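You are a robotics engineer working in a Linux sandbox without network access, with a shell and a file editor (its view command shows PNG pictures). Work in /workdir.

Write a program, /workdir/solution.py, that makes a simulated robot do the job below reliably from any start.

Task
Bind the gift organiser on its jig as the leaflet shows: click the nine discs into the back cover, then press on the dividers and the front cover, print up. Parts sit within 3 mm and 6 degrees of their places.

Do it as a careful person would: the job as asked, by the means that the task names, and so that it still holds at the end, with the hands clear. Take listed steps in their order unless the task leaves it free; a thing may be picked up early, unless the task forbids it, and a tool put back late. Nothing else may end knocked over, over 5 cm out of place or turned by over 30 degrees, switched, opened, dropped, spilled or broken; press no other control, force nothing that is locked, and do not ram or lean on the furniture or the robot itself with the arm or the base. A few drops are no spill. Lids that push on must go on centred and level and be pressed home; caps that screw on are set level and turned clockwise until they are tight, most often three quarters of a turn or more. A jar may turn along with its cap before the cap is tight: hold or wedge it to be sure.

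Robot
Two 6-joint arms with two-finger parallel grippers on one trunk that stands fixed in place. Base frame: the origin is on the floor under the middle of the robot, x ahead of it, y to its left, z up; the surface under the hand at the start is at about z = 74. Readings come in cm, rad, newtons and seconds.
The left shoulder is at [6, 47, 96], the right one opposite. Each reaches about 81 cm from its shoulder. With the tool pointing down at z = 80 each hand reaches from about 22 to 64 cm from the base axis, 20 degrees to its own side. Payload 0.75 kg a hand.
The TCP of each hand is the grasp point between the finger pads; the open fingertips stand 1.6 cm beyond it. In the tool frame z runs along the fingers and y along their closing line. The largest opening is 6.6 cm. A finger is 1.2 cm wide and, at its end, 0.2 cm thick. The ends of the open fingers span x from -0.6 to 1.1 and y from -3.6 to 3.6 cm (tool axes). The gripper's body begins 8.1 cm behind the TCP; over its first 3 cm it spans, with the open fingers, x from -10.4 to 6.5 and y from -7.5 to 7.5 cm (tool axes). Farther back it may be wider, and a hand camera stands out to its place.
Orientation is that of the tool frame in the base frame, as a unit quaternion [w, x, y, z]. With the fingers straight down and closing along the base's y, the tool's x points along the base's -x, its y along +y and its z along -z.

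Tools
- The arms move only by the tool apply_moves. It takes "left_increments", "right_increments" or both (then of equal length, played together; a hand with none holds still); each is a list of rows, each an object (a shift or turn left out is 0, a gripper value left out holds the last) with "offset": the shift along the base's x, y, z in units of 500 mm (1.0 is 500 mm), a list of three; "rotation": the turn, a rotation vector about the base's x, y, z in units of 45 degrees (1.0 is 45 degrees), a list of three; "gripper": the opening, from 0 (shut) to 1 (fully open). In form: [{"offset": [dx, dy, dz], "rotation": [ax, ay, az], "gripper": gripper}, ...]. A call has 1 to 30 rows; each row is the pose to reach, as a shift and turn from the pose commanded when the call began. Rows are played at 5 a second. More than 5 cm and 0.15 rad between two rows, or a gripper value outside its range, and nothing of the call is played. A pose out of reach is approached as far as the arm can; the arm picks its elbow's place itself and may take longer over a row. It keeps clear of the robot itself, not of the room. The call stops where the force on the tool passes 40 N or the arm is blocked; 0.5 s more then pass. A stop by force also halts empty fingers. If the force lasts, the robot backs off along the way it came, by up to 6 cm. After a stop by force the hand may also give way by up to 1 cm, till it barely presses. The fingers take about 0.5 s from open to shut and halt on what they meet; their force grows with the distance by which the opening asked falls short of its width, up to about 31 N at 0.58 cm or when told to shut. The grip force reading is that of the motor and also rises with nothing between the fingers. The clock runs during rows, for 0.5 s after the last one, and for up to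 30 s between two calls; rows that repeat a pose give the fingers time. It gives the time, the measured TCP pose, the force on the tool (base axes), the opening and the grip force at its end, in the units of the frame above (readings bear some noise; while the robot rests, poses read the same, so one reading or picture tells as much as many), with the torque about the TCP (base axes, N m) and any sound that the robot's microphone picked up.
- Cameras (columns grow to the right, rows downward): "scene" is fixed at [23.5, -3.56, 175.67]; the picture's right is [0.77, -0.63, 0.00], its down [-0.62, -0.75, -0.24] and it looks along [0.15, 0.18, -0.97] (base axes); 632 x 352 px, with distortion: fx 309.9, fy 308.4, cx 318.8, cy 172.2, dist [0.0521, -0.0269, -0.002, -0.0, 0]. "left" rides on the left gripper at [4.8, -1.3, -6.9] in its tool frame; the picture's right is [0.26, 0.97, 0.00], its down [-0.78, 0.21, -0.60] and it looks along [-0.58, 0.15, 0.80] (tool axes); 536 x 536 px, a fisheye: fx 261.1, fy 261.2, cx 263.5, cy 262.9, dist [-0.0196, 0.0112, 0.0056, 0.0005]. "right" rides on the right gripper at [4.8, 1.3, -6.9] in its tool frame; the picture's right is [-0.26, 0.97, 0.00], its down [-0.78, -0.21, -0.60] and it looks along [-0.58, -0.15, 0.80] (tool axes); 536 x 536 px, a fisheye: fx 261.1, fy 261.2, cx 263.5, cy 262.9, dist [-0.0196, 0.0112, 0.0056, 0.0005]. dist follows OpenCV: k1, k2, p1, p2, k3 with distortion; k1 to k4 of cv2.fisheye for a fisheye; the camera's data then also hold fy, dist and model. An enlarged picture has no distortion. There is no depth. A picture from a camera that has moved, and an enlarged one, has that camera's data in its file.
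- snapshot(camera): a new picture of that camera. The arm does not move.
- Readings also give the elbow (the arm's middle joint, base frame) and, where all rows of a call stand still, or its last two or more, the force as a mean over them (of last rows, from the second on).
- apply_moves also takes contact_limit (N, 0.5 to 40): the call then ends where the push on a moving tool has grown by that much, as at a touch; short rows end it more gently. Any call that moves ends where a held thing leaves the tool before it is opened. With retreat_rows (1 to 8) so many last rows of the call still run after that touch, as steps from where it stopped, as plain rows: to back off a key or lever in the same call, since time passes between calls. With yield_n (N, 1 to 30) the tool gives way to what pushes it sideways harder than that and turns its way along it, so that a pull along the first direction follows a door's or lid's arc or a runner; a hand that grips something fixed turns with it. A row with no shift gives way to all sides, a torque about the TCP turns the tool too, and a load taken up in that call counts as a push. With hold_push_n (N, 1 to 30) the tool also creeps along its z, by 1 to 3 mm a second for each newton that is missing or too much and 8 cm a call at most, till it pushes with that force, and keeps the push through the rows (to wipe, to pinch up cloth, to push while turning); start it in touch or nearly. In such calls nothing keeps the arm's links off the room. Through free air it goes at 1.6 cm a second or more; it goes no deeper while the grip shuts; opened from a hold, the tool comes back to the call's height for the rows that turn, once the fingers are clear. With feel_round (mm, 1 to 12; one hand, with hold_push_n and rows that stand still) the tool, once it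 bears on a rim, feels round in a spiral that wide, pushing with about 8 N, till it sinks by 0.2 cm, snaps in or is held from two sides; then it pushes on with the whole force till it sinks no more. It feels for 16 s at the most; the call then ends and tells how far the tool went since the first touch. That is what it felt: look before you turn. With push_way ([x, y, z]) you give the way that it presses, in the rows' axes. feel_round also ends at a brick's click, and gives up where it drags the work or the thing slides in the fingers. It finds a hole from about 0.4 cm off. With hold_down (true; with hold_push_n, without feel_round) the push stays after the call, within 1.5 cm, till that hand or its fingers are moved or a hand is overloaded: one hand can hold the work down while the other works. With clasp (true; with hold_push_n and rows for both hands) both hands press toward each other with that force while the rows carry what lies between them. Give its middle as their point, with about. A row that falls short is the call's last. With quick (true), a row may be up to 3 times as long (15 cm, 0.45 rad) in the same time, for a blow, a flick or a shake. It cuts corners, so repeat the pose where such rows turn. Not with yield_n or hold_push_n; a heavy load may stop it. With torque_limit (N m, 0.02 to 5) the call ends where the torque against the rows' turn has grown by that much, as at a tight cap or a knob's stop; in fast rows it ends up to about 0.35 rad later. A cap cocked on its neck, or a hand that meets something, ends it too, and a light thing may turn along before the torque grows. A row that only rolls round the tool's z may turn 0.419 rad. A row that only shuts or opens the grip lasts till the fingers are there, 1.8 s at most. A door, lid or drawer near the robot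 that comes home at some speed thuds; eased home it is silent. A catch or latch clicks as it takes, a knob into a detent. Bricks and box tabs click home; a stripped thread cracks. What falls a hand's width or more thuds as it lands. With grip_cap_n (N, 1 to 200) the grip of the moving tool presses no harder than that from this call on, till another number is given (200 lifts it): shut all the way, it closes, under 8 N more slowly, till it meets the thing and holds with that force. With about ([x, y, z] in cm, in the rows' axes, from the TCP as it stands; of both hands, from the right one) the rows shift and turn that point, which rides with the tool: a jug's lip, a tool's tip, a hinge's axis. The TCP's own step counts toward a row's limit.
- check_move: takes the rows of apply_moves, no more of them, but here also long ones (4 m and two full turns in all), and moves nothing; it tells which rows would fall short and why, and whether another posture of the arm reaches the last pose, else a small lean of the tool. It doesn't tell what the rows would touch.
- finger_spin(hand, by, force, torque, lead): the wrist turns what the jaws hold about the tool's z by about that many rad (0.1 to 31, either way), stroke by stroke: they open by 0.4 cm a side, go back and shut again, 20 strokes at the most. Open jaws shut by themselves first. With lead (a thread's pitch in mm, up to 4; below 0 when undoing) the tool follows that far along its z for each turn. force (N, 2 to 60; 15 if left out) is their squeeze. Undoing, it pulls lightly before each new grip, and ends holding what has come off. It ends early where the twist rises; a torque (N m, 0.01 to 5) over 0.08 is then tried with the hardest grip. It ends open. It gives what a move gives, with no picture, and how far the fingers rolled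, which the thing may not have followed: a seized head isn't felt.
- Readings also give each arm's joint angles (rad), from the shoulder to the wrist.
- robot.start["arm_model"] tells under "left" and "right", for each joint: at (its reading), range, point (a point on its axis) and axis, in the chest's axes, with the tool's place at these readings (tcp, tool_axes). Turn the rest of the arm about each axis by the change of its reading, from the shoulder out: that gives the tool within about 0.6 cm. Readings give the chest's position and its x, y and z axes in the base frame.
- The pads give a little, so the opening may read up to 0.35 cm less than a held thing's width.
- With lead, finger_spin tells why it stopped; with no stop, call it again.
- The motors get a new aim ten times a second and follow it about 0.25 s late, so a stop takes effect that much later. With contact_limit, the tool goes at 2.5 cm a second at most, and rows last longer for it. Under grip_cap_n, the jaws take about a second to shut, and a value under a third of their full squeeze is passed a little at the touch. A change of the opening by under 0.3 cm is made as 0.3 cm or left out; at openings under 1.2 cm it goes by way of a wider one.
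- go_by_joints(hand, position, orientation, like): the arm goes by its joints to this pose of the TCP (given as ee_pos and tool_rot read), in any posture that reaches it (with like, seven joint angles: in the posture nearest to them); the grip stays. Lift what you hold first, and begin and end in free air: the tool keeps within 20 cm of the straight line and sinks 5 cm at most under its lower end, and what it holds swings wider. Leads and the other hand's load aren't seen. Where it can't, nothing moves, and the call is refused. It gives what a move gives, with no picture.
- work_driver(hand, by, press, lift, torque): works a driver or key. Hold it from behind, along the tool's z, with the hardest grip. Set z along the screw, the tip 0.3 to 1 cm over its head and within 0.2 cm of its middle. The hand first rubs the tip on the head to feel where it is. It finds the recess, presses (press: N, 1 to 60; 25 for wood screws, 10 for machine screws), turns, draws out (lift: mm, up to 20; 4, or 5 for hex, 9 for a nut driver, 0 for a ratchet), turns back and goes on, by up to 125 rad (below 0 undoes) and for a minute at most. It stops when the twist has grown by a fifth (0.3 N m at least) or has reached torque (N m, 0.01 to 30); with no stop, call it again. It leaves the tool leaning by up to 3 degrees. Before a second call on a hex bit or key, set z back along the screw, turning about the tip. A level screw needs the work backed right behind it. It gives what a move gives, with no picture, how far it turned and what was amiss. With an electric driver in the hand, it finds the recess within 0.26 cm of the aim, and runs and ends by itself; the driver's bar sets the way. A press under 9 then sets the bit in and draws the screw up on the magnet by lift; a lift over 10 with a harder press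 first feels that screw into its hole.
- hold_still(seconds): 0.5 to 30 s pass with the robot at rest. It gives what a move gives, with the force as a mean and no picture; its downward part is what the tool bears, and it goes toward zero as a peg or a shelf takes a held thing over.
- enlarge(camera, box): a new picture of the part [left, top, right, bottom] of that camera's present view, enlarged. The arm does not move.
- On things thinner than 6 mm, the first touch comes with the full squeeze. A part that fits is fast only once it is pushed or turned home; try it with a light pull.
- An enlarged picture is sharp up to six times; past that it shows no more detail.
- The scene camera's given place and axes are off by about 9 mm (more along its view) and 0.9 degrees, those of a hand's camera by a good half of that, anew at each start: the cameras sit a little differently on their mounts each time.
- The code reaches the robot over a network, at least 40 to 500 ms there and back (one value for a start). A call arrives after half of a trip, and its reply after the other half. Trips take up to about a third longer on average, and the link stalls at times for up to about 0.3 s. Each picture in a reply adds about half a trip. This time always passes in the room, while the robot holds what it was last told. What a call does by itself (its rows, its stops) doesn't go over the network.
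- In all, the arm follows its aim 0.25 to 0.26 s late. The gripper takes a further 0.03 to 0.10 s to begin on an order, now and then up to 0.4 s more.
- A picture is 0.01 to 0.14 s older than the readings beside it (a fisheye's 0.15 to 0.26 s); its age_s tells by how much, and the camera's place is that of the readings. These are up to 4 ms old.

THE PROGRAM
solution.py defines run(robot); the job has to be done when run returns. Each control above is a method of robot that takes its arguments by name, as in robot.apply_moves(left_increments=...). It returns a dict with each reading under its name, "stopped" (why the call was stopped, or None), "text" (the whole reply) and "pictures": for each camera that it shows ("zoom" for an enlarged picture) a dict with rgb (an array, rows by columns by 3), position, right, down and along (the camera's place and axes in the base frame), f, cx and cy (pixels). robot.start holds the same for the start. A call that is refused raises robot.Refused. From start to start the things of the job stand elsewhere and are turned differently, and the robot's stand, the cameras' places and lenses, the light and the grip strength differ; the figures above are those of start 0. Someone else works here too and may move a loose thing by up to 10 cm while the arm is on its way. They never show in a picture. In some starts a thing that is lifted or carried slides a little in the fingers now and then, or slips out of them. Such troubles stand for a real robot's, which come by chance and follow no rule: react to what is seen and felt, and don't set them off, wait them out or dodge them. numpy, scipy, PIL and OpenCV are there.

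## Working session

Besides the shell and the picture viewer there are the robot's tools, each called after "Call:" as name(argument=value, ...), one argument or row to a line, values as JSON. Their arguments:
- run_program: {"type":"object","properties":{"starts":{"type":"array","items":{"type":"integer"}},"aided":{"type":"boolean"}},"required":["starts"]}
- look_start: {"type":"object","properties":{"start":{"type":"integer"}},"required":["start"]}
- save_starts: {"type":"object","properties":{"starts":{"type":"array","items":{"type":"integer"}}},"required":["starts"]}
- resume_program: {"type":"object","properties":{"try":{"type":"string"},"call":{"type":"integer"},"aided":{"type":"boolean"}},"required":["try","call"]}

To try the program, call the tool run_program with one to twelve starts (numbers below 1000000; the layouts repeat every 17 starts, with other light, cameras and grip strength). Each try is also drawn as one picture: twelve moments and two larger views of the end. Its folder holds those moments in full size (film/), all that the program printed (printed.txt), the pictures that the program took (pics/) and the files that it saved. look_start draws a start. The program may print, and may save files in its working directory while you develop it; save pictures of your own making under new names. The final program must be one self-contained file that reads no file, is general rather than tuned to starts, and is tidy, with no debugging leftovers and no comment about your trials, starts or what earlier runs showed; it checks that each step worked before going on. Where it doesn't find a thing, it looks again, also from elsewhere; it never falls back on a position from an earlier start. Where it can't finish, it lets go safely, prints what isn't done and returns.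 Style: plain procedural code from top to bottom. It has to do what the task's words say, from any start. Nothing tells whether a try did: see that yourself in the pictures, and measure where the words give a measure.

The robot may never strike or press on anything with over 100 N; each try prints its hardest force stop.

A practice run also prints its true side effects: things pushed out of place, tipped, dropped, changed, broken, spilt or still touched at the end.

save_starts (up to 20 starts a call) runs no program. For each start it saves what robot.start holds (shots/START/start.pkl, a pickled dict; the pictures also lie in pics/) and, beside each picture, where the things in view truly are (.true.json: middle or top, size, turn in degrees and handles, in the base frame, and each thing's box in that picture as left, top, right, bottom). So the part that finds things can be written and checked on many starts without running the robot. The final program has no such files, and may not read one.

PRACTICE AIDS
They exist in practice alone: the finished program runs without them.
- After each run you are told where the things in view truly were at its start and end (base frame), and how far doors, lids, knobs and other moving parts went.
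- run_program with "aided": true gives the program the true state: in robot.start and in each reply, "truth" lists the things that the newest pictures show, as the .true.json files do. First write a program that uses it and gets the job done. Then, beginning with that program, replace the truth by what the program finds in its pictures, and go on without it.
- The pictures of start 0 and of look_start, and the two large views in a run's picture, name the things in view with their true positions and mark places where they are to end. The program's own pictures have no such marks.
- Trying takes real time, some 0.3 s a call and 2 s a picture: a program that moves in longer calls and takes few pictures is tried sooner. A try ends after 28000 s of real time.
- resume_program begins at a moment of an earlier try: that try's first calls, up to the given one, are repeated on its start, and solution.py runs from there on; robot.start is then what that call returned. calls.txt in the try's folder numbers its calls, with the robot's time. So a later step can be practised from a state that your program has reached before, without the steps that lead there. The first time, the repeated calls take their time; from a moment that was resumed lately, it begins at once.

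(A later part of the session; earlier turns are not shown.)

```bash
cd /workdir/dev && cat build.py && cat head.py && cat main.py && wc -l *.py
```

```text
import sys,re
args=sys.argv[1:]
final=args==['final']
files=['head.py','vis.py','vis2.py','mot.py']+([] if final else ['devlog.py'])+['discs.py','sheets.py']+(['main.py'] if final or not args else args)
s=''.join(open(f).read() for f in files)
if final: s=''.join(l for l in s.splitlines(True) if not l.rstrip().endswith('#D'))
open('../solution.py','w').write(s)
compile(s,'solution.py','exec')
print(len(s.splitlines()),'lines')
"""Bind the gift organiser on its jig.

The left hand clicks the nine discs into the back cover. Then, sheet by sheet, the right hand takes a sheet from the
sorter and lays it on the discs while the left camera watches, and the left hand presses it home. Things are measured
by fitting their outlines to the pictures of the hand cameras. Lengths are in cm.
"""


# ---------------------------------------------------------------- the job

PARK = frame([32, -38, 110], DOWN)


def prepare():
    """Take the right hand out of the way, and learn its camera and how its fingers feel when empty."""
    go('right', frame(np.r_[tool('right')[:2, 3], PARK[2, 3] - 4], DOWN), grip=6.6)
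    for place in ([0, 0, 0], [5, -8, -6], [0, 12, 0]):
        go('right', frame(place) @ PARK)
        if calibrate('right') > 0.8:
            break
    set_grip('right', 0)
    state['idle'] = state['reply']['right_gripper_force']
    set_grip('right', 6.6)


def work():
    """Do the job step by step. Returns what isn't done, or None."""
    prepare()
    if not find_jig():
        return 'the jig was not found; nothing is bound'
    if not find_holder():
        return 'the disc holder was not found; nothing is bound'
    if not bind_discs():
        return 'only %d of the nine discs clicked in; no sheet is bound' % len(state['seated'])
    for name in ORDER:
        if not bind_sheet(name):
            return 'these sheets are not bound: ' + ', '.join(ORDER[len(state['bound']):])
        state['bound'].append(name)
    return None


def clear_hands():
    """Set down a disc that is still held, and lift the left hand clear of the work."""
    if holds_disc():
        go('left', above(tool('left'), 4))
        touch_down(frame([0, -8, 1.5]), 0)
        lean_on('left', 7, 0.3)
        set_grip('left', 2.2)
    T = tool('left')
    go('left', frame(np.r_[T[:2, 3], max(T[2, 3], 100)], T[:3, :3]))
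    set_grip('left', 6.6)


def run(robot):
    begin(robot)
    try:
        undone = work()
    except robot.Refused as refusal:
        undone = 'a move was refused (%s) with %d discs and %d sheets bound' % (refusal, len(state['seated']), len(state['bound']))
    clear_hands()
    print('Not done: ' + undone if undone else 'Done: nine discs, five dividers and the front cover clicked home.')
   20 an1.py
   23 an2.py
    9 build.py
   22 dbg.py
   25 devlog.py
  237 discs.py
   22 e1.py
   19 e10.py
    9 e11.py
   16 e12.py
   17 e13.py
    4 e14.py
   19 e15.py
   50 e2.py
   12 e3.py
   15 e4.py
    8 e5.py
   28 e6.py
   17 e7.py
   30 e8.py
   27 e9.py
   22 fing.py
   38 fing2.py
   50 fing3.py
   29 geo.py
    6 head.py
   33 ik.py
   50 jig1.py
   11 kin.py
   46 lib0.py
   55 main.py
   13 mont.py
  176 mot.py
    4 res.py
  390 sheets.py
    4 t.py
  375 vis.py
   65 vis2.py
 1996 total
```

```bash
cd /workdir/dev && cat mot.py && cat discs.py
```

```text
# ---------------------------------------------------------------- moving the arms

HANDS = ('left', 'right')
DOWN = np.diag([-1.0, 1.0, -1.0])
JOINTS = [0, 1, 3, 4, 5, 6]
SLACK = np.array([0.001, 0.017, 0.005, 0.001, 0.002, 0.0015])
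CREEP_TIME = 20
state = {}


def tool(hand):
    """The tool's pose as the arm reads it."""
    return tool_frame(state['reply'], hand)


def joints(hand):
    return np.array(state['reply'][hand + '_joint angles'])[JOINTS]


def push(hand):
    """The upward force on the tool."""
    return state['reply'][hand + '_contact_force'][2]


def opening(hand):
    return state['reply'][hand + '_width']


def jacobian(hand):
    arm = state['robot'].start['arm_model'][hand]
    T, points, axes = np.eye(4), [], []
    for j, angle in zip(JOINTS, joints(hand)):
        point, axis = np.array(arm['point'][j]), np.array(arm['axis'][j])
        points.append(carry(T, point))
        axes.append(T[:3, :3] @ axis)
        T = T @ frame(point, turn(axis * (angle - arm['at'][j]))) @ frame(-point)
    return np.vstack([np.cross(axes, carry(T, arm['tcp']) - np.array(points)).T, np.array(axes).T])


def gap(T, goal):
    """The shift and turn that lead from T to goal."""
    return np.r_[goal[:3, 3] - T[:3, 3], turn_of(goal[:3, :3] @ T[:3, :3].T)]


def play(hand, steps, grip=None, **options):
    """Play rows of shift (cm) and turn (rad), and keep count of how far each joint trails its command."""
    rows = [{'offset': (s[:3] / 50).tolist(), 'rotation': (s[3:] / (np.pi / 4)).tolist()} for s in np.array(steps, float)]
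    if grip is not None:
        for row, width in zip(rows, np.atleast_1d(grip)):
            row['gripper'] = float(np.clip(width / 6.6, 0, 1))
    before, J = joints(hand), jacobian(hand)
    reply = state['robot'].apply_moves(**{hand + '_increments': rows}, **options)
    idle = HANDS[hand == 'left']
    state['trail'][idle] *= np.exp((state['reply']['clock'] - reply['clock']) / CREEP_TIME)
    state['reply'] = reply
    state['snaps'] += 'snap' in reply['text']
    moved = joints(hand) - before
    early, late = np.linalg.solve(J, steps[-1]), np.linalg.solve(jacobian(hand), steps[-1])
    trail = np.where(np.abs(moved) > 0.006, np.sign(moved) * SLACK, state['trail'][hand] + (early + late) / 2 - moved)
    turned_back = (early * late < 0) & (np.abs(late - early) > 4 * SLACK)
    way_back = np.sign(late) * late ** 2 / np.maximum(2 * np.abs(late - early), 1e-6)
    state['trail'][hand] = np.clip(np.where(turned_back, np.sign(early) * SLACK + way_back, trail), -SLACK, SLACK)
    if reply['stopped']:
        state['trail'][hand] = np.zeros(6)
    LOG(hand, steps, grip, options, reply, (early + late) / 2, moved)  #D
    return reply


def shift(hand, step, pace=3.5, rest=0, lead=np.zeros(6), **options):
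    """One straight move by a shift and turn, eased at both ends; lead is added from the first row on."""
    step = np.r_[step, np.zeros(6 - len(step))]
    n = int(max(1, np.ceil(np.linalg.norm(step[:3]) / pace), np.ceil(np.linalg.norm(step[3:]) / 0.11)))
    if n + rest > 29:
        shift(hand, step / 2, pace, 0, lead, **options)
        return shift(hand, step / 2, pace, rest, **options)
    t = np.arange(0 if lead.any() else 1, n + 1) / n
    t -= 0.25 * np.sin(2 * np.pi * t) / (2 * np.pi)
    return play(hand, lead + np.outer(np.r_[t, np.ones(rest)], step), **options)


def loosen(hand, turns):
    """The extra command that the joints need to come loose from their friction for these turns."""
    return jacobian(hand) @ np.where(turns != 0, np.sign(turns) * SLACK - state['trail'][hand], 0)


def go(hand, goal, rest=1, **options):
    """Move straight to a pose. Joints that are nearly right stay as they are."""
    step = gap(tool(hand), goal)
    J = jacobian(hand)
    turns = np.linalg.solve(J, step)
    turns[np.abs(turns) * np.maximum(np.linalg.norm(J[:3], axis=0), 10) < 0.08] = 0
    return shift(hand, J @ turns, rest=rest, lead=loosen(hand, turns), **options)


def trim(hand, goal, within, tries=6):
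    """Bring the fingertips sideways to a pose with the wrist, whose joints move most finely.

    within: the distances allowed along the tool's x and y."""
    for n in range(tries + 1):
        across = tool(hand)[:3, :2]
        miss = gap(tool(hand), goal)[:3] @ across
        if (np.abs(miss) < within).all() or n == tries:
            return (np.abs(miss) < within).all()
        if np.linalg.norm(miss) > 0.45:
            go(hand, goal, rest=2)
        else:
            turns = np.zeros(6)
            turns[3:5] = 0.8 * np.linalg.solve(across.T @ jacobian(hand)[:3, 3:5], miss)
            turns[np.abs(turns) < 0.0008] = 0
            shift(hand, jacobian(hand) @ turns + loosen(hand, turns), rest=2)


def height_over(hand, goal):
    return tool(hand)[2, 3] - goal[2, 3]


def come_down(hand, goal, heights):
    """Descend toward a pose by stages, each of which puts right what the last one missed. It never turns back up."""
    for height in heights:
        if height_over(hand, goal) > height + 0.2:
            go(hand, above(goal, height), rest=2, pace=1.2)


def sink(hand, goal, height):
    """Descend a last short way, with the wrist alone keeping the fingertips over the pose."""
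    miss, J = gap(tool(hand), above(goal, height)), jacobian(hand)
    turns = np.linalg.solve(J, [0, 0, min(miss[2], -0.1), 0, 0, 0])
    turns[3:5] += 0.8 * np.linalg.solve(J[:2, 3:5], np.clip(miss[:2], -0.4, 0.4))
    shift(hand, J @ turns, pace=0.3, rest=2, lead=loosen(hand, turns))


def lean_on(hand, force, step):
    """Push down till something clicks or the force is reached. Returns how far the command then lies too deep."""
    snaps, aim = state['snaps'], tool(hand)[2, 3]
    for _ in range(14):
        if state['snaps'] > snaps or push(hand) > force:
            break
        if shift(hand, [0, 0, -step], pace=0.25, rest=2)['stopped']:
            return 0
        aim -= step
    return tool(hand)[2, 3] - aim


def set_grip(hand, width):
    play(hand, np.zeros((2, 6)), grip=width)


# ---------------------------------------------------------------- looking

def look(hand):
    """A picture from a hand's camera, and the transform from the world to that camera's true axes."""
    pic = state['robot'].snapshot(camera=hand)['pictures'][hand]
    read = camera_frame(pic) @ state['nominal'][hand]
    return pic, state['mount'][hand] @ inv(frame(read[:3, 3], state['skew'][hand] @ read[:3, :3]))


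def as_read(hand, T):
    """What the arm has to read for the tool to be truly at T."""
    return frame(T[:3, 3], state['skew'][hand].T @ T[:3, :3])


def truly(hand):
    T = tool(hand)
    return frame(T[:3, 3], state['skew'][hand] @ T[:3, :3])


def above(T, height):
    return frame([0, 0, height]) @ T


def begin(robot):
    state.update(robot=robot, reply=robot.start, snaps=0, trail={h: np.zeros(6) for h in HANDS},
                 skew={h: np.eye(3) for h in HANDS}, nominal={}, mount={}, clear={h: 0 for h in HANDS},
                 full=list(range(9)), seated=[], bound=[], sorter=None, slots={}, offset=np.zeros(3))


# ---------------------------------------------------------------- finding the jig and the holder

UPRIGHT = rz(-90) @ DOWN
LOOKOUTS = [(42, 20, 102), (42, 34, 102), (50, 26, 100), (34, 26, 102)]


def calibrate(hand):
    """Learn from its open fingers where a hand's camera sits. Tells how clearly they showed at best."""
    pic = state['robot'].snapshot(camera=hand)['pictures'][hand]
    nominal = state['nominal'].setdefault(hand, inv(camera_frame(pic)) @ tool(hand))
    mount, clear = fit_fingers(pic, nominal, opening(hand))
    P('mount', hand, vec(inv(nominal) @ mount), clear)  #D
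    if clear >= state['clear'][hand]:
        state['mount'][hand], state['clear'][hand] = mount, clear
    return state['clear'][hand]


def eye_of(C):
    return inv(C)[:3, 3]


def see_jig(reach=0.6, yaws=(0,)):
    """Measure the jig with the left camera. Its axes tell how the hand is truly turned.

    Returns the picture, or None where the jig didn't show clearly."""
    pic, C = look('left')
    J = state['jig']

    def model(T):
        return jig_outline(eye_of(C @ T), state['seated'], not state['bound'])

    shifts = lattice(span(reach, 0.2), span(reach, 0.2), span(0.5, 0.5))
    found = [best_shift(pic, C @ J @ frame(axes=rz(a)), model(J), shifts) + (a,) for a in yaws]
    step, _, yaw = max(found, key=lambda f: f[1])
    T, on = fit_outline([(pic, C)], model, J, [2, 2, 3, 2, 2, 2], [5, 3, 2, 2], start=J @ frame(axes=rz(yaw)) @ frame(step))
    P('jig', vec(T), on.mean(), on.sum())  #D
    save('jig', (pic, C @ T, list(state['seated']), on, state['mount']['left']))  #D
    if on.mean() < 0.35:
        return None
    E, p = T[:3, :3].T, tool('left')[:3, 3]
    state['skew']['left'] = E @ state['skew']['left']
    state['jig'] = frame(p + E @ (T[:3, 3] - p))
    P('    =>', state['jig'][:3, 3], 'skew', np.degrees(turn_of(state['skew']['left'])))  #D
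    return pic


def find_jig():
    for place in LOOKOUTS:
        go('left', frame(place, UPRIGHT))
        calibrate('left')
        J, match = search_table(*look('left'), JIG_PATTERN, 76.6, 0)
        if match > 0.5:
            go('left', frame(J[:3, 3] + [0, -3, 13], UPRIGHT))
            clear = calibrate('left')
            J, match = search_table(*look('left'), JIG_PATTERN, 76.6, 0)
            state['jig'] = frame(J[:3, 3])
            P('search', vec(J), match)  #D
            if clear > 0.6 and see_jig(1.2, span(8, 2)) and see_jig():
                return True
    return False


def see_holder(reach):
    """Measure the holder with the left camera. Tells whether it showed within reach of where it was."""
    pic, C = look('left')
    H = frame(np.r_[state['holder'][:2, 3], state['jig'][2, 3] - 0.97], state['holder'][:3, :3])

    def model(T):
        return holder_outline(eye_of(C @ T), state['full'])

    shifts = lattice(span(reach, 0.15), span(reach, 0.15), [0])
    found = [best_shift(pic, C @ H @ frame(axes=rz(a)), model(H), shifts) + (a,) for a in span(4, 2)]
    step, _, yaw = max(found, key=lambda f: f[1])
    start = H @ frame(axes=rz(yaw)) @ frame(step)
    outline = model(start)
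    T, on = fit_outline([(pic, C)], outline, H, [0.7, 0.7, 4, 2, 2, 0.3], [6, 4, 3, 2], start=start)
    points = outline[:, :3]
    shown = in_view(pic, pixels(pic, carry(C @ T, points)))
    rim = shown & ((np.abs(points[:, 0]) > 9.9) | (np.abs(points[:, 1]) > 7.9))
    P('holder', vec(T), on[0, shown].mean(), on[0, rim].mean(), shown.mean())  #D
    save('holder', (pic, C @ T, list(state['full']), on))  #D
    if shown.mean() < 0.2 or on[0, shown].mean() < 0.4 or on[0, rim].sum() < 0.35 * rim.sum():
        return False
    state['holder'] = frame(T[:3, 3], rz(np.degrees(turn_of(T)[2])))
    return True


def find_holder():
    for place in LOOKOUTS[1:] + LOOKOUTS[:1]:
        go('left', as_read('left', frame(place, UPRIGHT)))
        H, match = search_table(*look('left'), HOLDER_PATTERN, 75.6, state['jig'][1, 3] + 9)
        P('search', vec(H), match)  #D
        if match > 0.5:
            state['holder'] = H
            go('left', as_read('left', H @ frame([0, 0, 14], UPRIGHT)))
            if see_holder(2.1):
                return True
    return False


# ---------------------------------------------------------------- the discs

GRASP = frame([0, -0.15, 1.8], UPRIGHT)


def holds_disc():
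    return 0.35 < opening('left') < 0.85


def take_disc():
    """Lift the next disc out of the holder. Tells whether the hand then holds it."""
    def goal():
        return as_read('left', state['holder'] @ frame(SEATS[seat]) @ GRASP)

    seat = state['full'][0]
    go('left', above(goal(), 5), grip=2.2)
    seen = see_holder(0.9)
    if seen:
        come_down('left', goal(), (3.2, 1.9))
        seen = see_holder(0.3)
    if not seen:
        shift('left', [0, 0, 6])
        find_holder()
        return False
    trim('left', above(goal(), height_over('left', goal())), (0.2, 0.2))
    come_down('left', goal(), (0.7, 0))
    trim('left', above(goal(), height_over('left', goal())), (0.15, 0.1))
    P('grasp', vec(inv(goal()) @ tool('left')))  #D
    set_grip('left', 0)
    state['full'].remove(seat)
    if not holds_disc():
        state['full'].append(seat)
        set_grip('left', 2.2)
    go('left', above(goal(), 2.5), pace=0.8, rest=0)
    go('left', above(goal(), 6), rest=0)
    return holds_disc()


def held_disc(pic):
    """Where the disc is between the fingers, in the tool's axes."""
    mount, guess = state['mount']['left'], inv(GRASP)

    def model(T):
        outline = disc_outline(np.zeros(3), eye_of(mount @ T), -RADIUS, 0.07)
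        return outline[(outline[:, 1] > 0.9) | ((outline[:, 1] < 0) & (np.abs(outline[:, 6]) < 0.6))]

    step, _ = best_shift(pic, mount @ guess, model(guess), lattice(span(0.1, 0.05), span(0.8, 0.1), span(0.8, 0.2)))
    T, on = fit_outline([(pic, mount)], model, guess, [0.1, 0.3, 0.3, 0.05, 0.4, 0.3], [4, 3, 2], start=guess @ frame(step))
    P('held', vec(inv(guess) @ T), on.mean())  #D
    save('held', (pic, mount @ T, on))  #D
    return frame(T[:3, 3], guess[:3, :3])


def hover_disc(k):
    """Bring the held disc right over pocket k. Returns what the arm has to read with it seated, or None."""
    goal = as_read('left', state['jig'] @ frame(POCKETS[k]) @ GRASP)
    go('left', above(goal, 5))
    come_down('left', goal, (3.6, 2.7))
    for _ in range(4):
        pic = holds_disc() and (see_jig() or see_jig(1.2, span(4, 2)))
        if not pic:
            return None
        goal = as_read('left', state['jig'] @ frame(POCKETS[k]) @ inv(held_disc(pic)))
        P('hover', gap(goal, tool('left'))[:3])  #D
        if (np.abs(gap(tool('left'), goal)[:3]) < (0.1, 0.25, 1.85)).all():
            break
        come_down('left', goal, (1.6,))
        trim('left', above(goal, height_over('left', goal)), (0.12, 0.04))
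    return goal


def seat_disc(k):
    """Lower the held disc into pocket k and press till it clicks. A disc that misses is lifted and tried again."""
    snaps = state['snaps']
    for attempt in range(4):
        goal = hover_disc(k)
        if not holds_disc():
            return False
        if goal is None:
            find_jig_again()
            continue
        sink('left', goal, 1.0)
        sink('left', goal, 0.4)
        P('at', gap(goal, tool('left'))[:3])  #D
        if push('left') > 10 and height_over('left', goal) > 0.6:
            shift('left', [0, 0, 4], pace=0.8)
            continue
        shift('left', [0, 0, lean_on('left', 33, 0.35) + 0.3], pace=0.6, rest=1)
        P('end', gap(goal, tool('left'))[:3])  #D
        if state['snaps'] == snaps and height_over('left', goal) > 0.6:
            shift('left', [0, 0, 4], pace=0.8)
            continue
        set_grip('left', 1.5)
        go('left', above(goal, 2.5), pace=0.8, rest=0)
        go('left', above(goal, 5), rest=0)
        if state['snaps'] == snaps:
            press_at(frame(POCKETS[k] + [0, 0, RADIUS]))
        return state['snaps'] > snaps
    return False


def find_jig_again():
    """Measure the jig afresh from over its middle."""
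    go('left', above(tool('left'), 5))
    go('left', as_read('left', state['jig'] @ frame([0, -3, 13], UPRIGHT)))
    see_jig(1.2, span(8, 2))


def touch_down(T, width, lean=0):
    """Bring the left fingertips, opened by width, to just over a point in the jig's frame."""
    touch = as_read('left', state['jig'] @ T @ frame(axes=rx(-lean)) @ frame([0, 0, 1.85], UPRIGHT))
    go('left', above(touch, 6), grip=width)
    come_down('left', touch, (2.5, 0.7))


def press_at(T):
    """Press on a point in the jig's frame with the shut left fingers till something clicks."""
    touch_down(T, 0)
    shift('left', [0, 0, lean_on('left', 33, 0.45) + 6], pace=2)


def bind_discs():
    """Click a disc into each pocket. Tells whether all nine are in."""
    for _ in range(18):
        k = len(state['seated'])
        if k == len(POCKETS) or not state['full']:
            break
        P('=== DISC', k, state['reply']['clock'])  #D
        save_state()  #D
        if take_disc():
            if seat_disc(k):
                state['seated'].append(k)
            elif holds_disc():
                break
    return len(state['seated']) == len(POCKETS)
```

```bash
cd /workdir/dev && cat sheets.py
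```

```text
# ---------------------------------------------------------------- watching the sheets
# The left hand watches while the right one carries. Poses of sheets are kept in the jig's frame. The sorter's pose
# is that of a sheet in its first slot.

WATCHES = [frame([1.5, 3, 25], rz(-8) @ rx(-32) @ UPRIGHT), frame([-2, 1, 22], rx(-30) @ UPRIGHT),
           frame([5, 1, 22], rz(-16) @ rx(-30) @ UPRIGHT)]
STANDING = rx(-90)
SORTER_FLOOR = -1.37
MIDDLE = (0, -9, 0)
CORNERS = [(-10, 0, 0), (10, 0, 0)]
TINTS = {'green': [(30, 51, 32)], 'yellow': [(186, 122, 34)], 'pink': [(115, 63, 53)], 'purple': [(69, 32, 34)],
         'blue': [(38, 47, 61)], 'floral': [(160, 115, 93), (110, 40, 27)]}


def watch(first=0):
    """Take the left hand to where it overlooks the jig and the sorter, and measure its camera against the jig."""
    for pose in WATCHES[first:] + WATCHES[:first]:
        go('left', as_read('left', state['jig'] @ pose), grip=6.6, rest=2)
        pic, C = look('left')
        C = C @ state['jig']
        model = np.vstack([jig_outline(eye_of(C), state['seated'], not state['bound']), jig_far_outline()])
        start, _ = search_pose(pic, C, model[::3], [4, 4, 4, 0.5, 0.5, 0.5], pose[:3, 3])
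        T, on = fit_outline([(pic, C)], model, np.eye(4), [5, 5, 5, 0.5, 0.5, 0.5], [4, 3, 2, 2], pose[:3, 3], inv(C) @ start)
        P('watch', vec(frame(-pose[:3, 3]) @ T @ frame(pose[:3, 3])), on.mean())  #D
        save('watch', (pic, C @ T, model, on, C))  #D
        if on.mean() > 0.45:
            state['watched'], pic['eye'] = T, C @ T
            return pic
    return None


def glance():
    """A further picture from the watching hand, with its camera from the jig."""
    pic, C = look('left')
    C = C @ state['jig'] @ state['watched']
    model = jig_outline(eye_of(C), state['seated'], False)
    T, _ = fit_outline([(pic, C)], model, np.eye(4), [0.15, 0.15, 0.15, 0.05, 0.05, 0.05], [3, 2], eye_of(C))
    P('glance', vec(T))  #D
    pic['eye'] = C @ T
    return pic


def fit_sheet(pic, name, guess, spread, pivot):
    """The pose of a sheet near guess in a picture of the watching hand, and the share of its outline that shows there."""
    model, eye = face_outline(name), pic['eye']
    start, _ = search_pose(pic, eye @ guess, model[::3], spread, pivot)
    S, on = fit_outline([(pic, eye)], model, guess, 1.5 * np.array(spread), [3, 2, 2], pivot, inv(eye) @ start)
    P('sheet', name, vec(S), on.mean(), vec(frame(-np.array(pivot)) @ inv(guess) @ S @ frame(pivot)))  #D
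    save('sheet', (pic, eye, S, name, on, guess, spread, pivot))  #D
    return S, on.mean()


def sweep_sheet(pic, name, guesses, shifts):
    """The best of these guesses at a sheet's pose, each tried with all these shifts."""
    found = [best_shift(pic, pic['eye'] @ guess, face_outline(name, 0.8), shifts, 2.5) + (guess,) for guess in guesses]
    step, _, guess = max(found, key=lambda f: f[1])
    return guess @ frame(step)


def see_sheet(pic, name, guess, spread, pivot):
    """The pose of a sheet near guess, or None. Where it doesn't show clearly, the search widens."""
    S, shown = fit_sheet(pic, name, guess, spread, pivot)
    if shown < 0.68:
        turned = [guess @ frame(pivot, rz(a)) @ frame(-np.array(pivot)) for a in span(24, 2)]
        guess = sweep_sheet(pic, name, turned, lattice(span(4, 0.3), span(4, 0.3), [0]))
        S, shown = max((S, shown), fit_sheet(pic, name, guess, [3, 3, 1.5, 0.4, 0.4, 0.6], MIDDLE), key=lambda f: f[1])
    return S if shown > 0.5 else None


def in_slot(sorter, slot):
    return sorter @ frame([0, 0, -slot * SLOT_PITCH])


def see_sorter(pic):
    """Measure the sorter by its foremost sheet: where it was last, else anywhere beside the jig."""
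    slot = min(state['slots'], default=0)
    name = state['slots'].get(slot)
    spread, shown = [1, 2, 0.4, 0.5, 0.2, 0.5], 0
    if state['sorter'] is not None:
        S, shown = fit_sheet(pic, name, in_slot(state['sorter'], slot), spread, MIDDLE)
    if shown < 0.62:
        guesses = [frame([0, -42, SORTER_FLOOR], rz(yaw) @ STANDING) for yaw in span(36, 6)]
        guess = sweep_sheet(pic, name, guesses, lattice(span(24, 0.4), [0], span(20, 0.5)))
        S, shown = fit_sheet(pic, name, guess, spread, MIDDLE)
    if shown < 0.5:
        return False
    yaw = np.degrees(np.arctan2(S[1, 0], S[0, 0]))
    state['sorter'] = in_slot(frame(np.r_[carry(S, MIDDLE)[:2], SORTER_FLOOR], rz(yaw) @ STANDING), -slot)
    return True


def name_slots(pic):
    """Tell the sheets in the sorter apart by the colours of the strips and tabs that show over one another."""
    strip = lattice(span(10.5, 0.2), [-17.72], [0.35])
    corners = pixels(pic, carry(pic['eye'], np.vstack([carry(in_slot(state['sorter'], slot), strip) for slot in (0, 5)])))
    box = np.clip(np.r_[corners.min(0) - 15, corners.max(0) + 15], 0, pic['rgb'].shape[0] - 1)
    zoom = state['robot'].enlarge(camera='left', box=[int(b) for b in box])['pictures']['zoom']
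    eye = inv(camera_frame(zoom)) @ camera_frame(pic) @ pic['eye']

    def shades(slot, points):
        return np.log(colours(zoom, pixels(zoom, carry(eye @ in_slot(state['sorter'], slot), points)))[:, :3] + 8)

    tints = {name: np.log(np.array(TINTS[name]) + 8) for name in ORDER}
    light = np.mean([np.median(shades(k, strip), 0) - tints[name].mean(0) for k, name in enumerate(ORDER)], 0)
    likeness = np.zeros((6, 6))
    for slot, k in np.ndindex(6, 6):
        a, b, _ = min(fore_edge(ORDER[k]), key=lambda piece: piece[2])
        for points in (strip, lattice(np.linspace(a, b, 40), [-18.3, -18.7], [0.35])):
            apart = (shades(slot, points) - light)[:, None] - tints[ORDER[k]]
            likeness[slot, k] += np.exp(-(apart.var(2) / 0.1 ** 2 + apart.mean(2) ** 2 / 0.5 ** 2).min(1)).mean() / 2
    slots, names = linear_sum_assignment(-likeness)
    P('likeness\n', likeness)  #D
    save('names', (zoom, eye, state['sorter']))  #D
    if likeness[slots, names].mean() > 0.3:
        state['slots'] = {int(slot): ORDER[k] for slot, k in zip(slots, names)}
    return bool(state['slots'])


def find_sorter():
    for first in range(len(WATCHES)):
        pic = watch(first)
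        if pic and see_sorter(pic) and (state['slots'] or name_slots(pic)):
            return True
        state['sorter'] = None
    return False


# ---------------------------------------------------------------- taking a sheet

PEEKS = [frame([0, 4.5, -8]), frame([0, -4.5, -8]), frame([1, 6, -10])]
INCLINE = 58


def grip_on(name):
    """The tool on a sheet: by the corner nearest the robot, with the fingers pointing at the sheet's middle."""
    half, width = sheet_size(name)
    return frame([3.75 - half, 1.3 - width, 0], rz(-45) @ rx(90) @ DOWN)


def for_right(T):
    """A pose in the jig's frame, in the right arm's world."""
    return frame(state['offset']) @ state['jig'] @ T


def see_corner(slot):
    """Measure the sorter with the right camera. Returns the pose of the sheet in this slot, or None."""
    pic, C = look('right')
    guess, p = for_right(state['sorter']), tool('right')[:3, 3]
    pivot = carry(inv(guess), p)

    def model(slots):
        return np.vstack([rim_outline(state['slots'][k], k, eye_of(C @ guess), k == min(state['slots'])) for k in slots])

    near = [k for k in state['slots'] if abs(k - slot + 0.5) < 4]
    spread = np.array([1.5, 1.5, 1.5, 0.5, 0.3, 0.5] if state['bound'] else [3, 3, 3, 0.8, 0.5, 0.8])
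    start, _ = search_pose(pic, C @ guess, model(near)[::2], spread, pivot, 4000)
    T, on = fit_outline([(pic, C)], model(near), guess, spread, [4, 3, 2, 2], pivot, inv(C) @ start)
    S, own = fit_outline([(pic, C)], model([slot]), T, [1, 0.1, 0.1, 0.02, 0.02, 0.05], [8, 5, 3, 2], (0, 0, -slot * SLOT_PITCH))
    P('corner', vec(frame(-pivot) @ inv(guess) @ T @ frame(pivot)), on.mean(), 'lean', vec(inv(T) @ S)[0], own.mean())  #D
    save('corner', (pic, C, guess, T, S, model(near), model([slot]), dict(state['slots']), slot, pivot))  #D
    if own.mean() < 0.3:
        return None
    E = guess[:3, :3] @ T[:3, :3].T
    level = frame(p, E) @ frame(-p)
    state['skew']['right'] = E @ state['skew']['right']
    state['offset'] = state['offset'] + (level @ T)[:3, 3] - guess[:3, 3]
    return in_slot(level @ S, slot)


def holds_sheet():
    """Shut on nothing, the fingers meet, and their motor presses less."""
    return opening('right') < 0.5 and (opening('right') > 0.015 or state['reply']['right_gripper_force'] > state['idle'] + 6)


def sorter_stays():
    before = state['sorter']
    return see_sorter(glance()) and np.abs(carry(before, CORNERS) - carry(state['sorter'], CORNERS)).max() < 1.5


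def take_sheet(name, attempt):
    """Lift a sheet out of the sorter. Tells whether the hand then holds it."""
    slot = next(k for k, n in state['slots'].items() if n == name)
    grip = grip_on(name)
    peek = as_read('right', for_right(in_slot(state['sorter'], slot)) @ grip @ PEEKS[attempt % len(PEEKS)])
    go('right', above(peek, 3), grip=6.6)
    go('right', peek, rest=2)
    S = see_corner(slot) if sorter_stays() else None
    if S is None:
        go('right', above(peek, 10))
        return False
    goal = as_read('right', S @ grip)
    jaws = (3.0, 2.1, 1.5)[(slot - 1 in state['slots']) + (slot + 1 in state['slots'])]
    go('right', goal @ frame([0, 0, -7.5]), grip=jaws)
    for back in (5.5, 3, 1.2, 0):
        stage = goal @ frame([0, 0, -back])
        go('right', stage, rest=2, pace=1.0)
        if back > 5:
            trim('right', stage, (0.3, 0.12))
        P('stage', vec(inv(stage) @ tool('right')))  #D
        if push('right') > 14:
            break
    if push('right') <= 14 and sorter_stays():
        set_grip('right', 0)
    if not holds_sheet():
        set_grip('right', jaws)
        go('right', goal @ frame([0, 0, -7.5]), pace=1.5)
        go('right', above(goal, 15))
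        return False
    go('right', above(goal, 3), pace=1.0, rest=0)
    if holds_sheet():
        go('right', above(goal, 21.5), rest=0)
    P('lifted', vec(inv(above(goal, 21.5)) @ tool('right')))  #D
    if not holds_sheet():
        go('right', above(goal, 21.5))
        return False
    del state['slots'][slot]
    return True


# ---------------------------------------------------------------- laying a sheet on the discs

def stack():
    """The height of the top of what is bound."""
    return 0.12 + 0.2 * len(state['bound'])


def inclined(height):
    return frame([0, SPINE, height], rx(-INCLINE))


def see_held(name, guess, spread):
    """The pose of the sheet in the right hand, if need be from other viewpoints, or None."""
    for n in range(len(WATCHES)):
        pic = holds_sheet() and (watch(n) if n else glance())
        S = see_sheet(pic, name, guess, spread, grip_on(name)[:3, 3]) if pic else None
        if S is not None:
            return S
    return None


def steer(name, S, goal, pace=1.0):
    """Move the held sheet from S to goal, and measure where it has got to."""
    before = tool('right')
    go('right', for_right(goal) @ inv(for_right(S)) @ before, rest=2, pace=pace)
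    guess = inv(for_right(np.eye(4))) @ tool('right') @ inv(before) @ for_right(S)
    return see_held(name, guess, [1, 1, 1, 0.3, 0.3, 0.3])


def astray(S, goal):
    """How far the spine is off: along itself, and at its worse end across and in height."""
    return np.abs(carry(S, CORNERS) - carry(goal, CORNERS)).max(0)


def set_on_discs(name):
    """Carry the held sheet to the jig, and lower its spine between the discs. Returns its pose, or None."""
    grip = grip_on(name)
    hover = as_read('right', for_right(inclined(7)) @ grip)
    go('right', frame([hover[0, 3], state['jig'][1, 3] - 22, state['jig'][2, 3] + 34.5], hover[:3, :3]), rest=0)
    go('right', hover, rest=2)
    S = see_held(name, inclined(7), [4, 4, 4, 0.8, 0.8, 0.8])
    seat = max(0.9, stack() + 0.15)
    for _ in range(3):
        for height in (4.2, 3.2, 2.9, 2.8, 2.7, 2.7, 2.7):
            if S is None:
                return None
            if S[2, 3] < 3.5 and (astray(S, inclined(S[2, 3])) < (0.18, 0.35, 0.35)).all():
                break
            S = steer(name, S, inclined(height))
        for height in (1.9, seat + 0.2, seat):
            if S is not None and S[2, 3] > seat + 0.35 and (height > 1.8 or push('right') < 10):
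                S = steer(name, S, inclined(height), 0.4)
        if S is None or (S[2, 3] < seat + 0.6 and (astray(S, inclined(S[2, 3])) < (0.5, 0.7, 0.5)).all()):
            return S
        S = steer(name, S, inclined(4.5))
    return None


def let_down(name, S):
    """Open the fingers and let the sheet's free edge ride down the lower one, which keeps steep to clear the sorter.

    The finger slides toward the edge's middle as far as the tab lets it: a sheet borne at a corner slews off the discs."""
    grip, start = grip_on(name), tool('right')
    width = sheet_size(name)[1] + (name == ORDER[0])
    slide = np.clip(tab_start(name) + 5.4, 0, 6.5)
    hinge = carry(S, [grip[0, 3], 0, 0])
    steep = np.degrees(np.arctan2(-S[2, 1], S[1, 1]))

    def slope(degrees):
        return rx(-degrees) @ [0, -1, 0]

    def jaws(u):
        return min(1.0 + 14 * u, 6.6)

    def pose(u):
        done = min(u, 1)
        lean = steep + (74 - steep) * done
        foot = hinge + done * (np.array([hinge[0], SPINE, stack() + 0.2]) - hinge)
        rests = foot + width * slope(steep + (13 - steep) * done) + [slide * min(u / 0.55, 1), 0, 0]
        on_finger = (width + grip[1, 3] + 1.7) * (1 - done ** 2)
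        place = rests + (1.7 - on_finger) * slope(lean) + jaws(u) / 2 * (rx(-lean) @ [0, 0, 1]) - [0, 4 * (u - done), 0]
        return frame(start[:3, 3] + place - carry(S, grip[:3, 3]), rx(steep - lean) @ start[:3, :3])

    set_grip('right', jaws(0))
    stages = np.linspace(0, 1.2, 25)[1:]
    play('right', [gap(start, pose(u)) for u in np.r_[stages, stages[-1], stages[-1]]], grip=[jaws(u) for u in stages])
    P('laid', vec(inv(pose(1.2)) @ tool('right')))  #D
    for _ in range(3):
        S = see_laid(glance(), name)
        if S is not None and carry(S, [0, -18, 0])[2] < 2.7:
            break
        go('right', frame([0, -0.7, 0.4]) @ tool('right'), pace=0.3, rest=2)
    return S


def withdraw():
    """Take the right hand straight up and then back over the sorter."""
    T, jig = tool('right'), state['jig'][:3, 3]
    go('right', frame(np.r_[T[:2, 3], jig[2] + 29], T[:3, :3]), rest=0)
    go('right', frame(jig + [-10, -31, 33], T[:3, :3]), rest=0, grip=6.6)


# ---------------------------------------------------------------- pressing a sheet home

def home():
    return frame([0, SPINE, stack() + 0.1])


def see_laid(pic, name):
    """The pose of the sheet that lies loose on the jig, or None."""
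    S = see_sheet(pic, name, above(home(), 0.2), [3, 1, 2, 0.4, 0.4, 0.15], (0, 0, 0))
    if S is not None and (astray(S, home()) < (0.5, 0.5, 0.8)).all() and abs(S[2, 1]) < 0.07:
        S, _ = fit_outline([(pic, pic['eye'])], label_outline(name, 0.1), home(), [0.3, 0.1, 3, 0.5, 0.5, 0.03], [3, 2, 2], (0, 0, 0), S)
        P('flat', vec(S))  #D
    return S


def slide_sheet(S):
    """Stroke a sheet toward its place. One that rides on the discs is first drawn clear of them, and turned with two fingers."""
    yaw, spot = np.arctan2(S[1, 0], S[0, 0]), frame([0, -10.5, 0])
    lined_up = abs(S[0, 3]) < 0.35 and carry(S, CORNERS)[:, 1].max() < 0.1
    way = (frame([0, SPINE + 0.3 if lined_up else -2.0, 0]) @ spot - S @ spot)[:3, 3] * [1, 1, 0]
    snaps = state['snaps']
    touch_down(S @ spot, 6.6 if abs(yaw) > 0.09 else 0, 12)
    lean_on('left', 6, 0.25)
    goal = frame(tool('left')[:3, 3] + way, turn([0, 0, -yaw]) @ tool('left')[:3, :3])
    for _ in range(4):
        step = gap(tool('left'), goal) * [1, 1, 0, 0, 0, 1]
        if step[:3] @ way < 0.15 * np.linalg.norm(way) or state['snaps'] > snaps:
            break
        shift('left', step, pace=0.15, rest=2, hold_push_n=3)
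    shift('left', [0, 0, 7], pace=1.0)


def press_on(name, S):
    """Square the laid sheet with the discs and press it home. Tells whether it clicked."""
    snaps, pressed = state['snaps'], False
    for attempt in range(9):
        if S is not None:
            pressed = not pressed and (astray(S, home())[:2] < 0.2 + 0.04 * attempt).all()
            if pressed:
                press_at(S @ frame([1.3, -2.75, 0]))
            else:
                slide_sheet(S)
            ptruth(name)  #D
            if state['snaps'] > snaps:
                return True
        pic = watch(attempt % len(WATCHES) if S is None else 0)
        S = pic and see_laid(pic, name)
    return False


def bind_sheet(name):
    """Take a sheet from the sorter, lay it on the discs and press it home. Tells whether it is bound."""
    P('=====', name, state['reply']['clock'])  #D
    save_state()  #D
    if not any(find_sorter() and take_sheet(name, attempt) for attempt in range(5)):
        return False
    snaps = state['snaps']
    S = set_on_discs(name)
    ptruth(name)  #D
    if holds_sheet():
        if S is None:
            S = inclined(2.6)
            go('right', as_read('right', for_right(S) @ grip_on(name)), rest=2, pace=1.0)
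        S = let_down(name, S)
    withdraw()
    ptruth(name)  #D
    return state['snaps'] > snaps or press_on(name, S)
```

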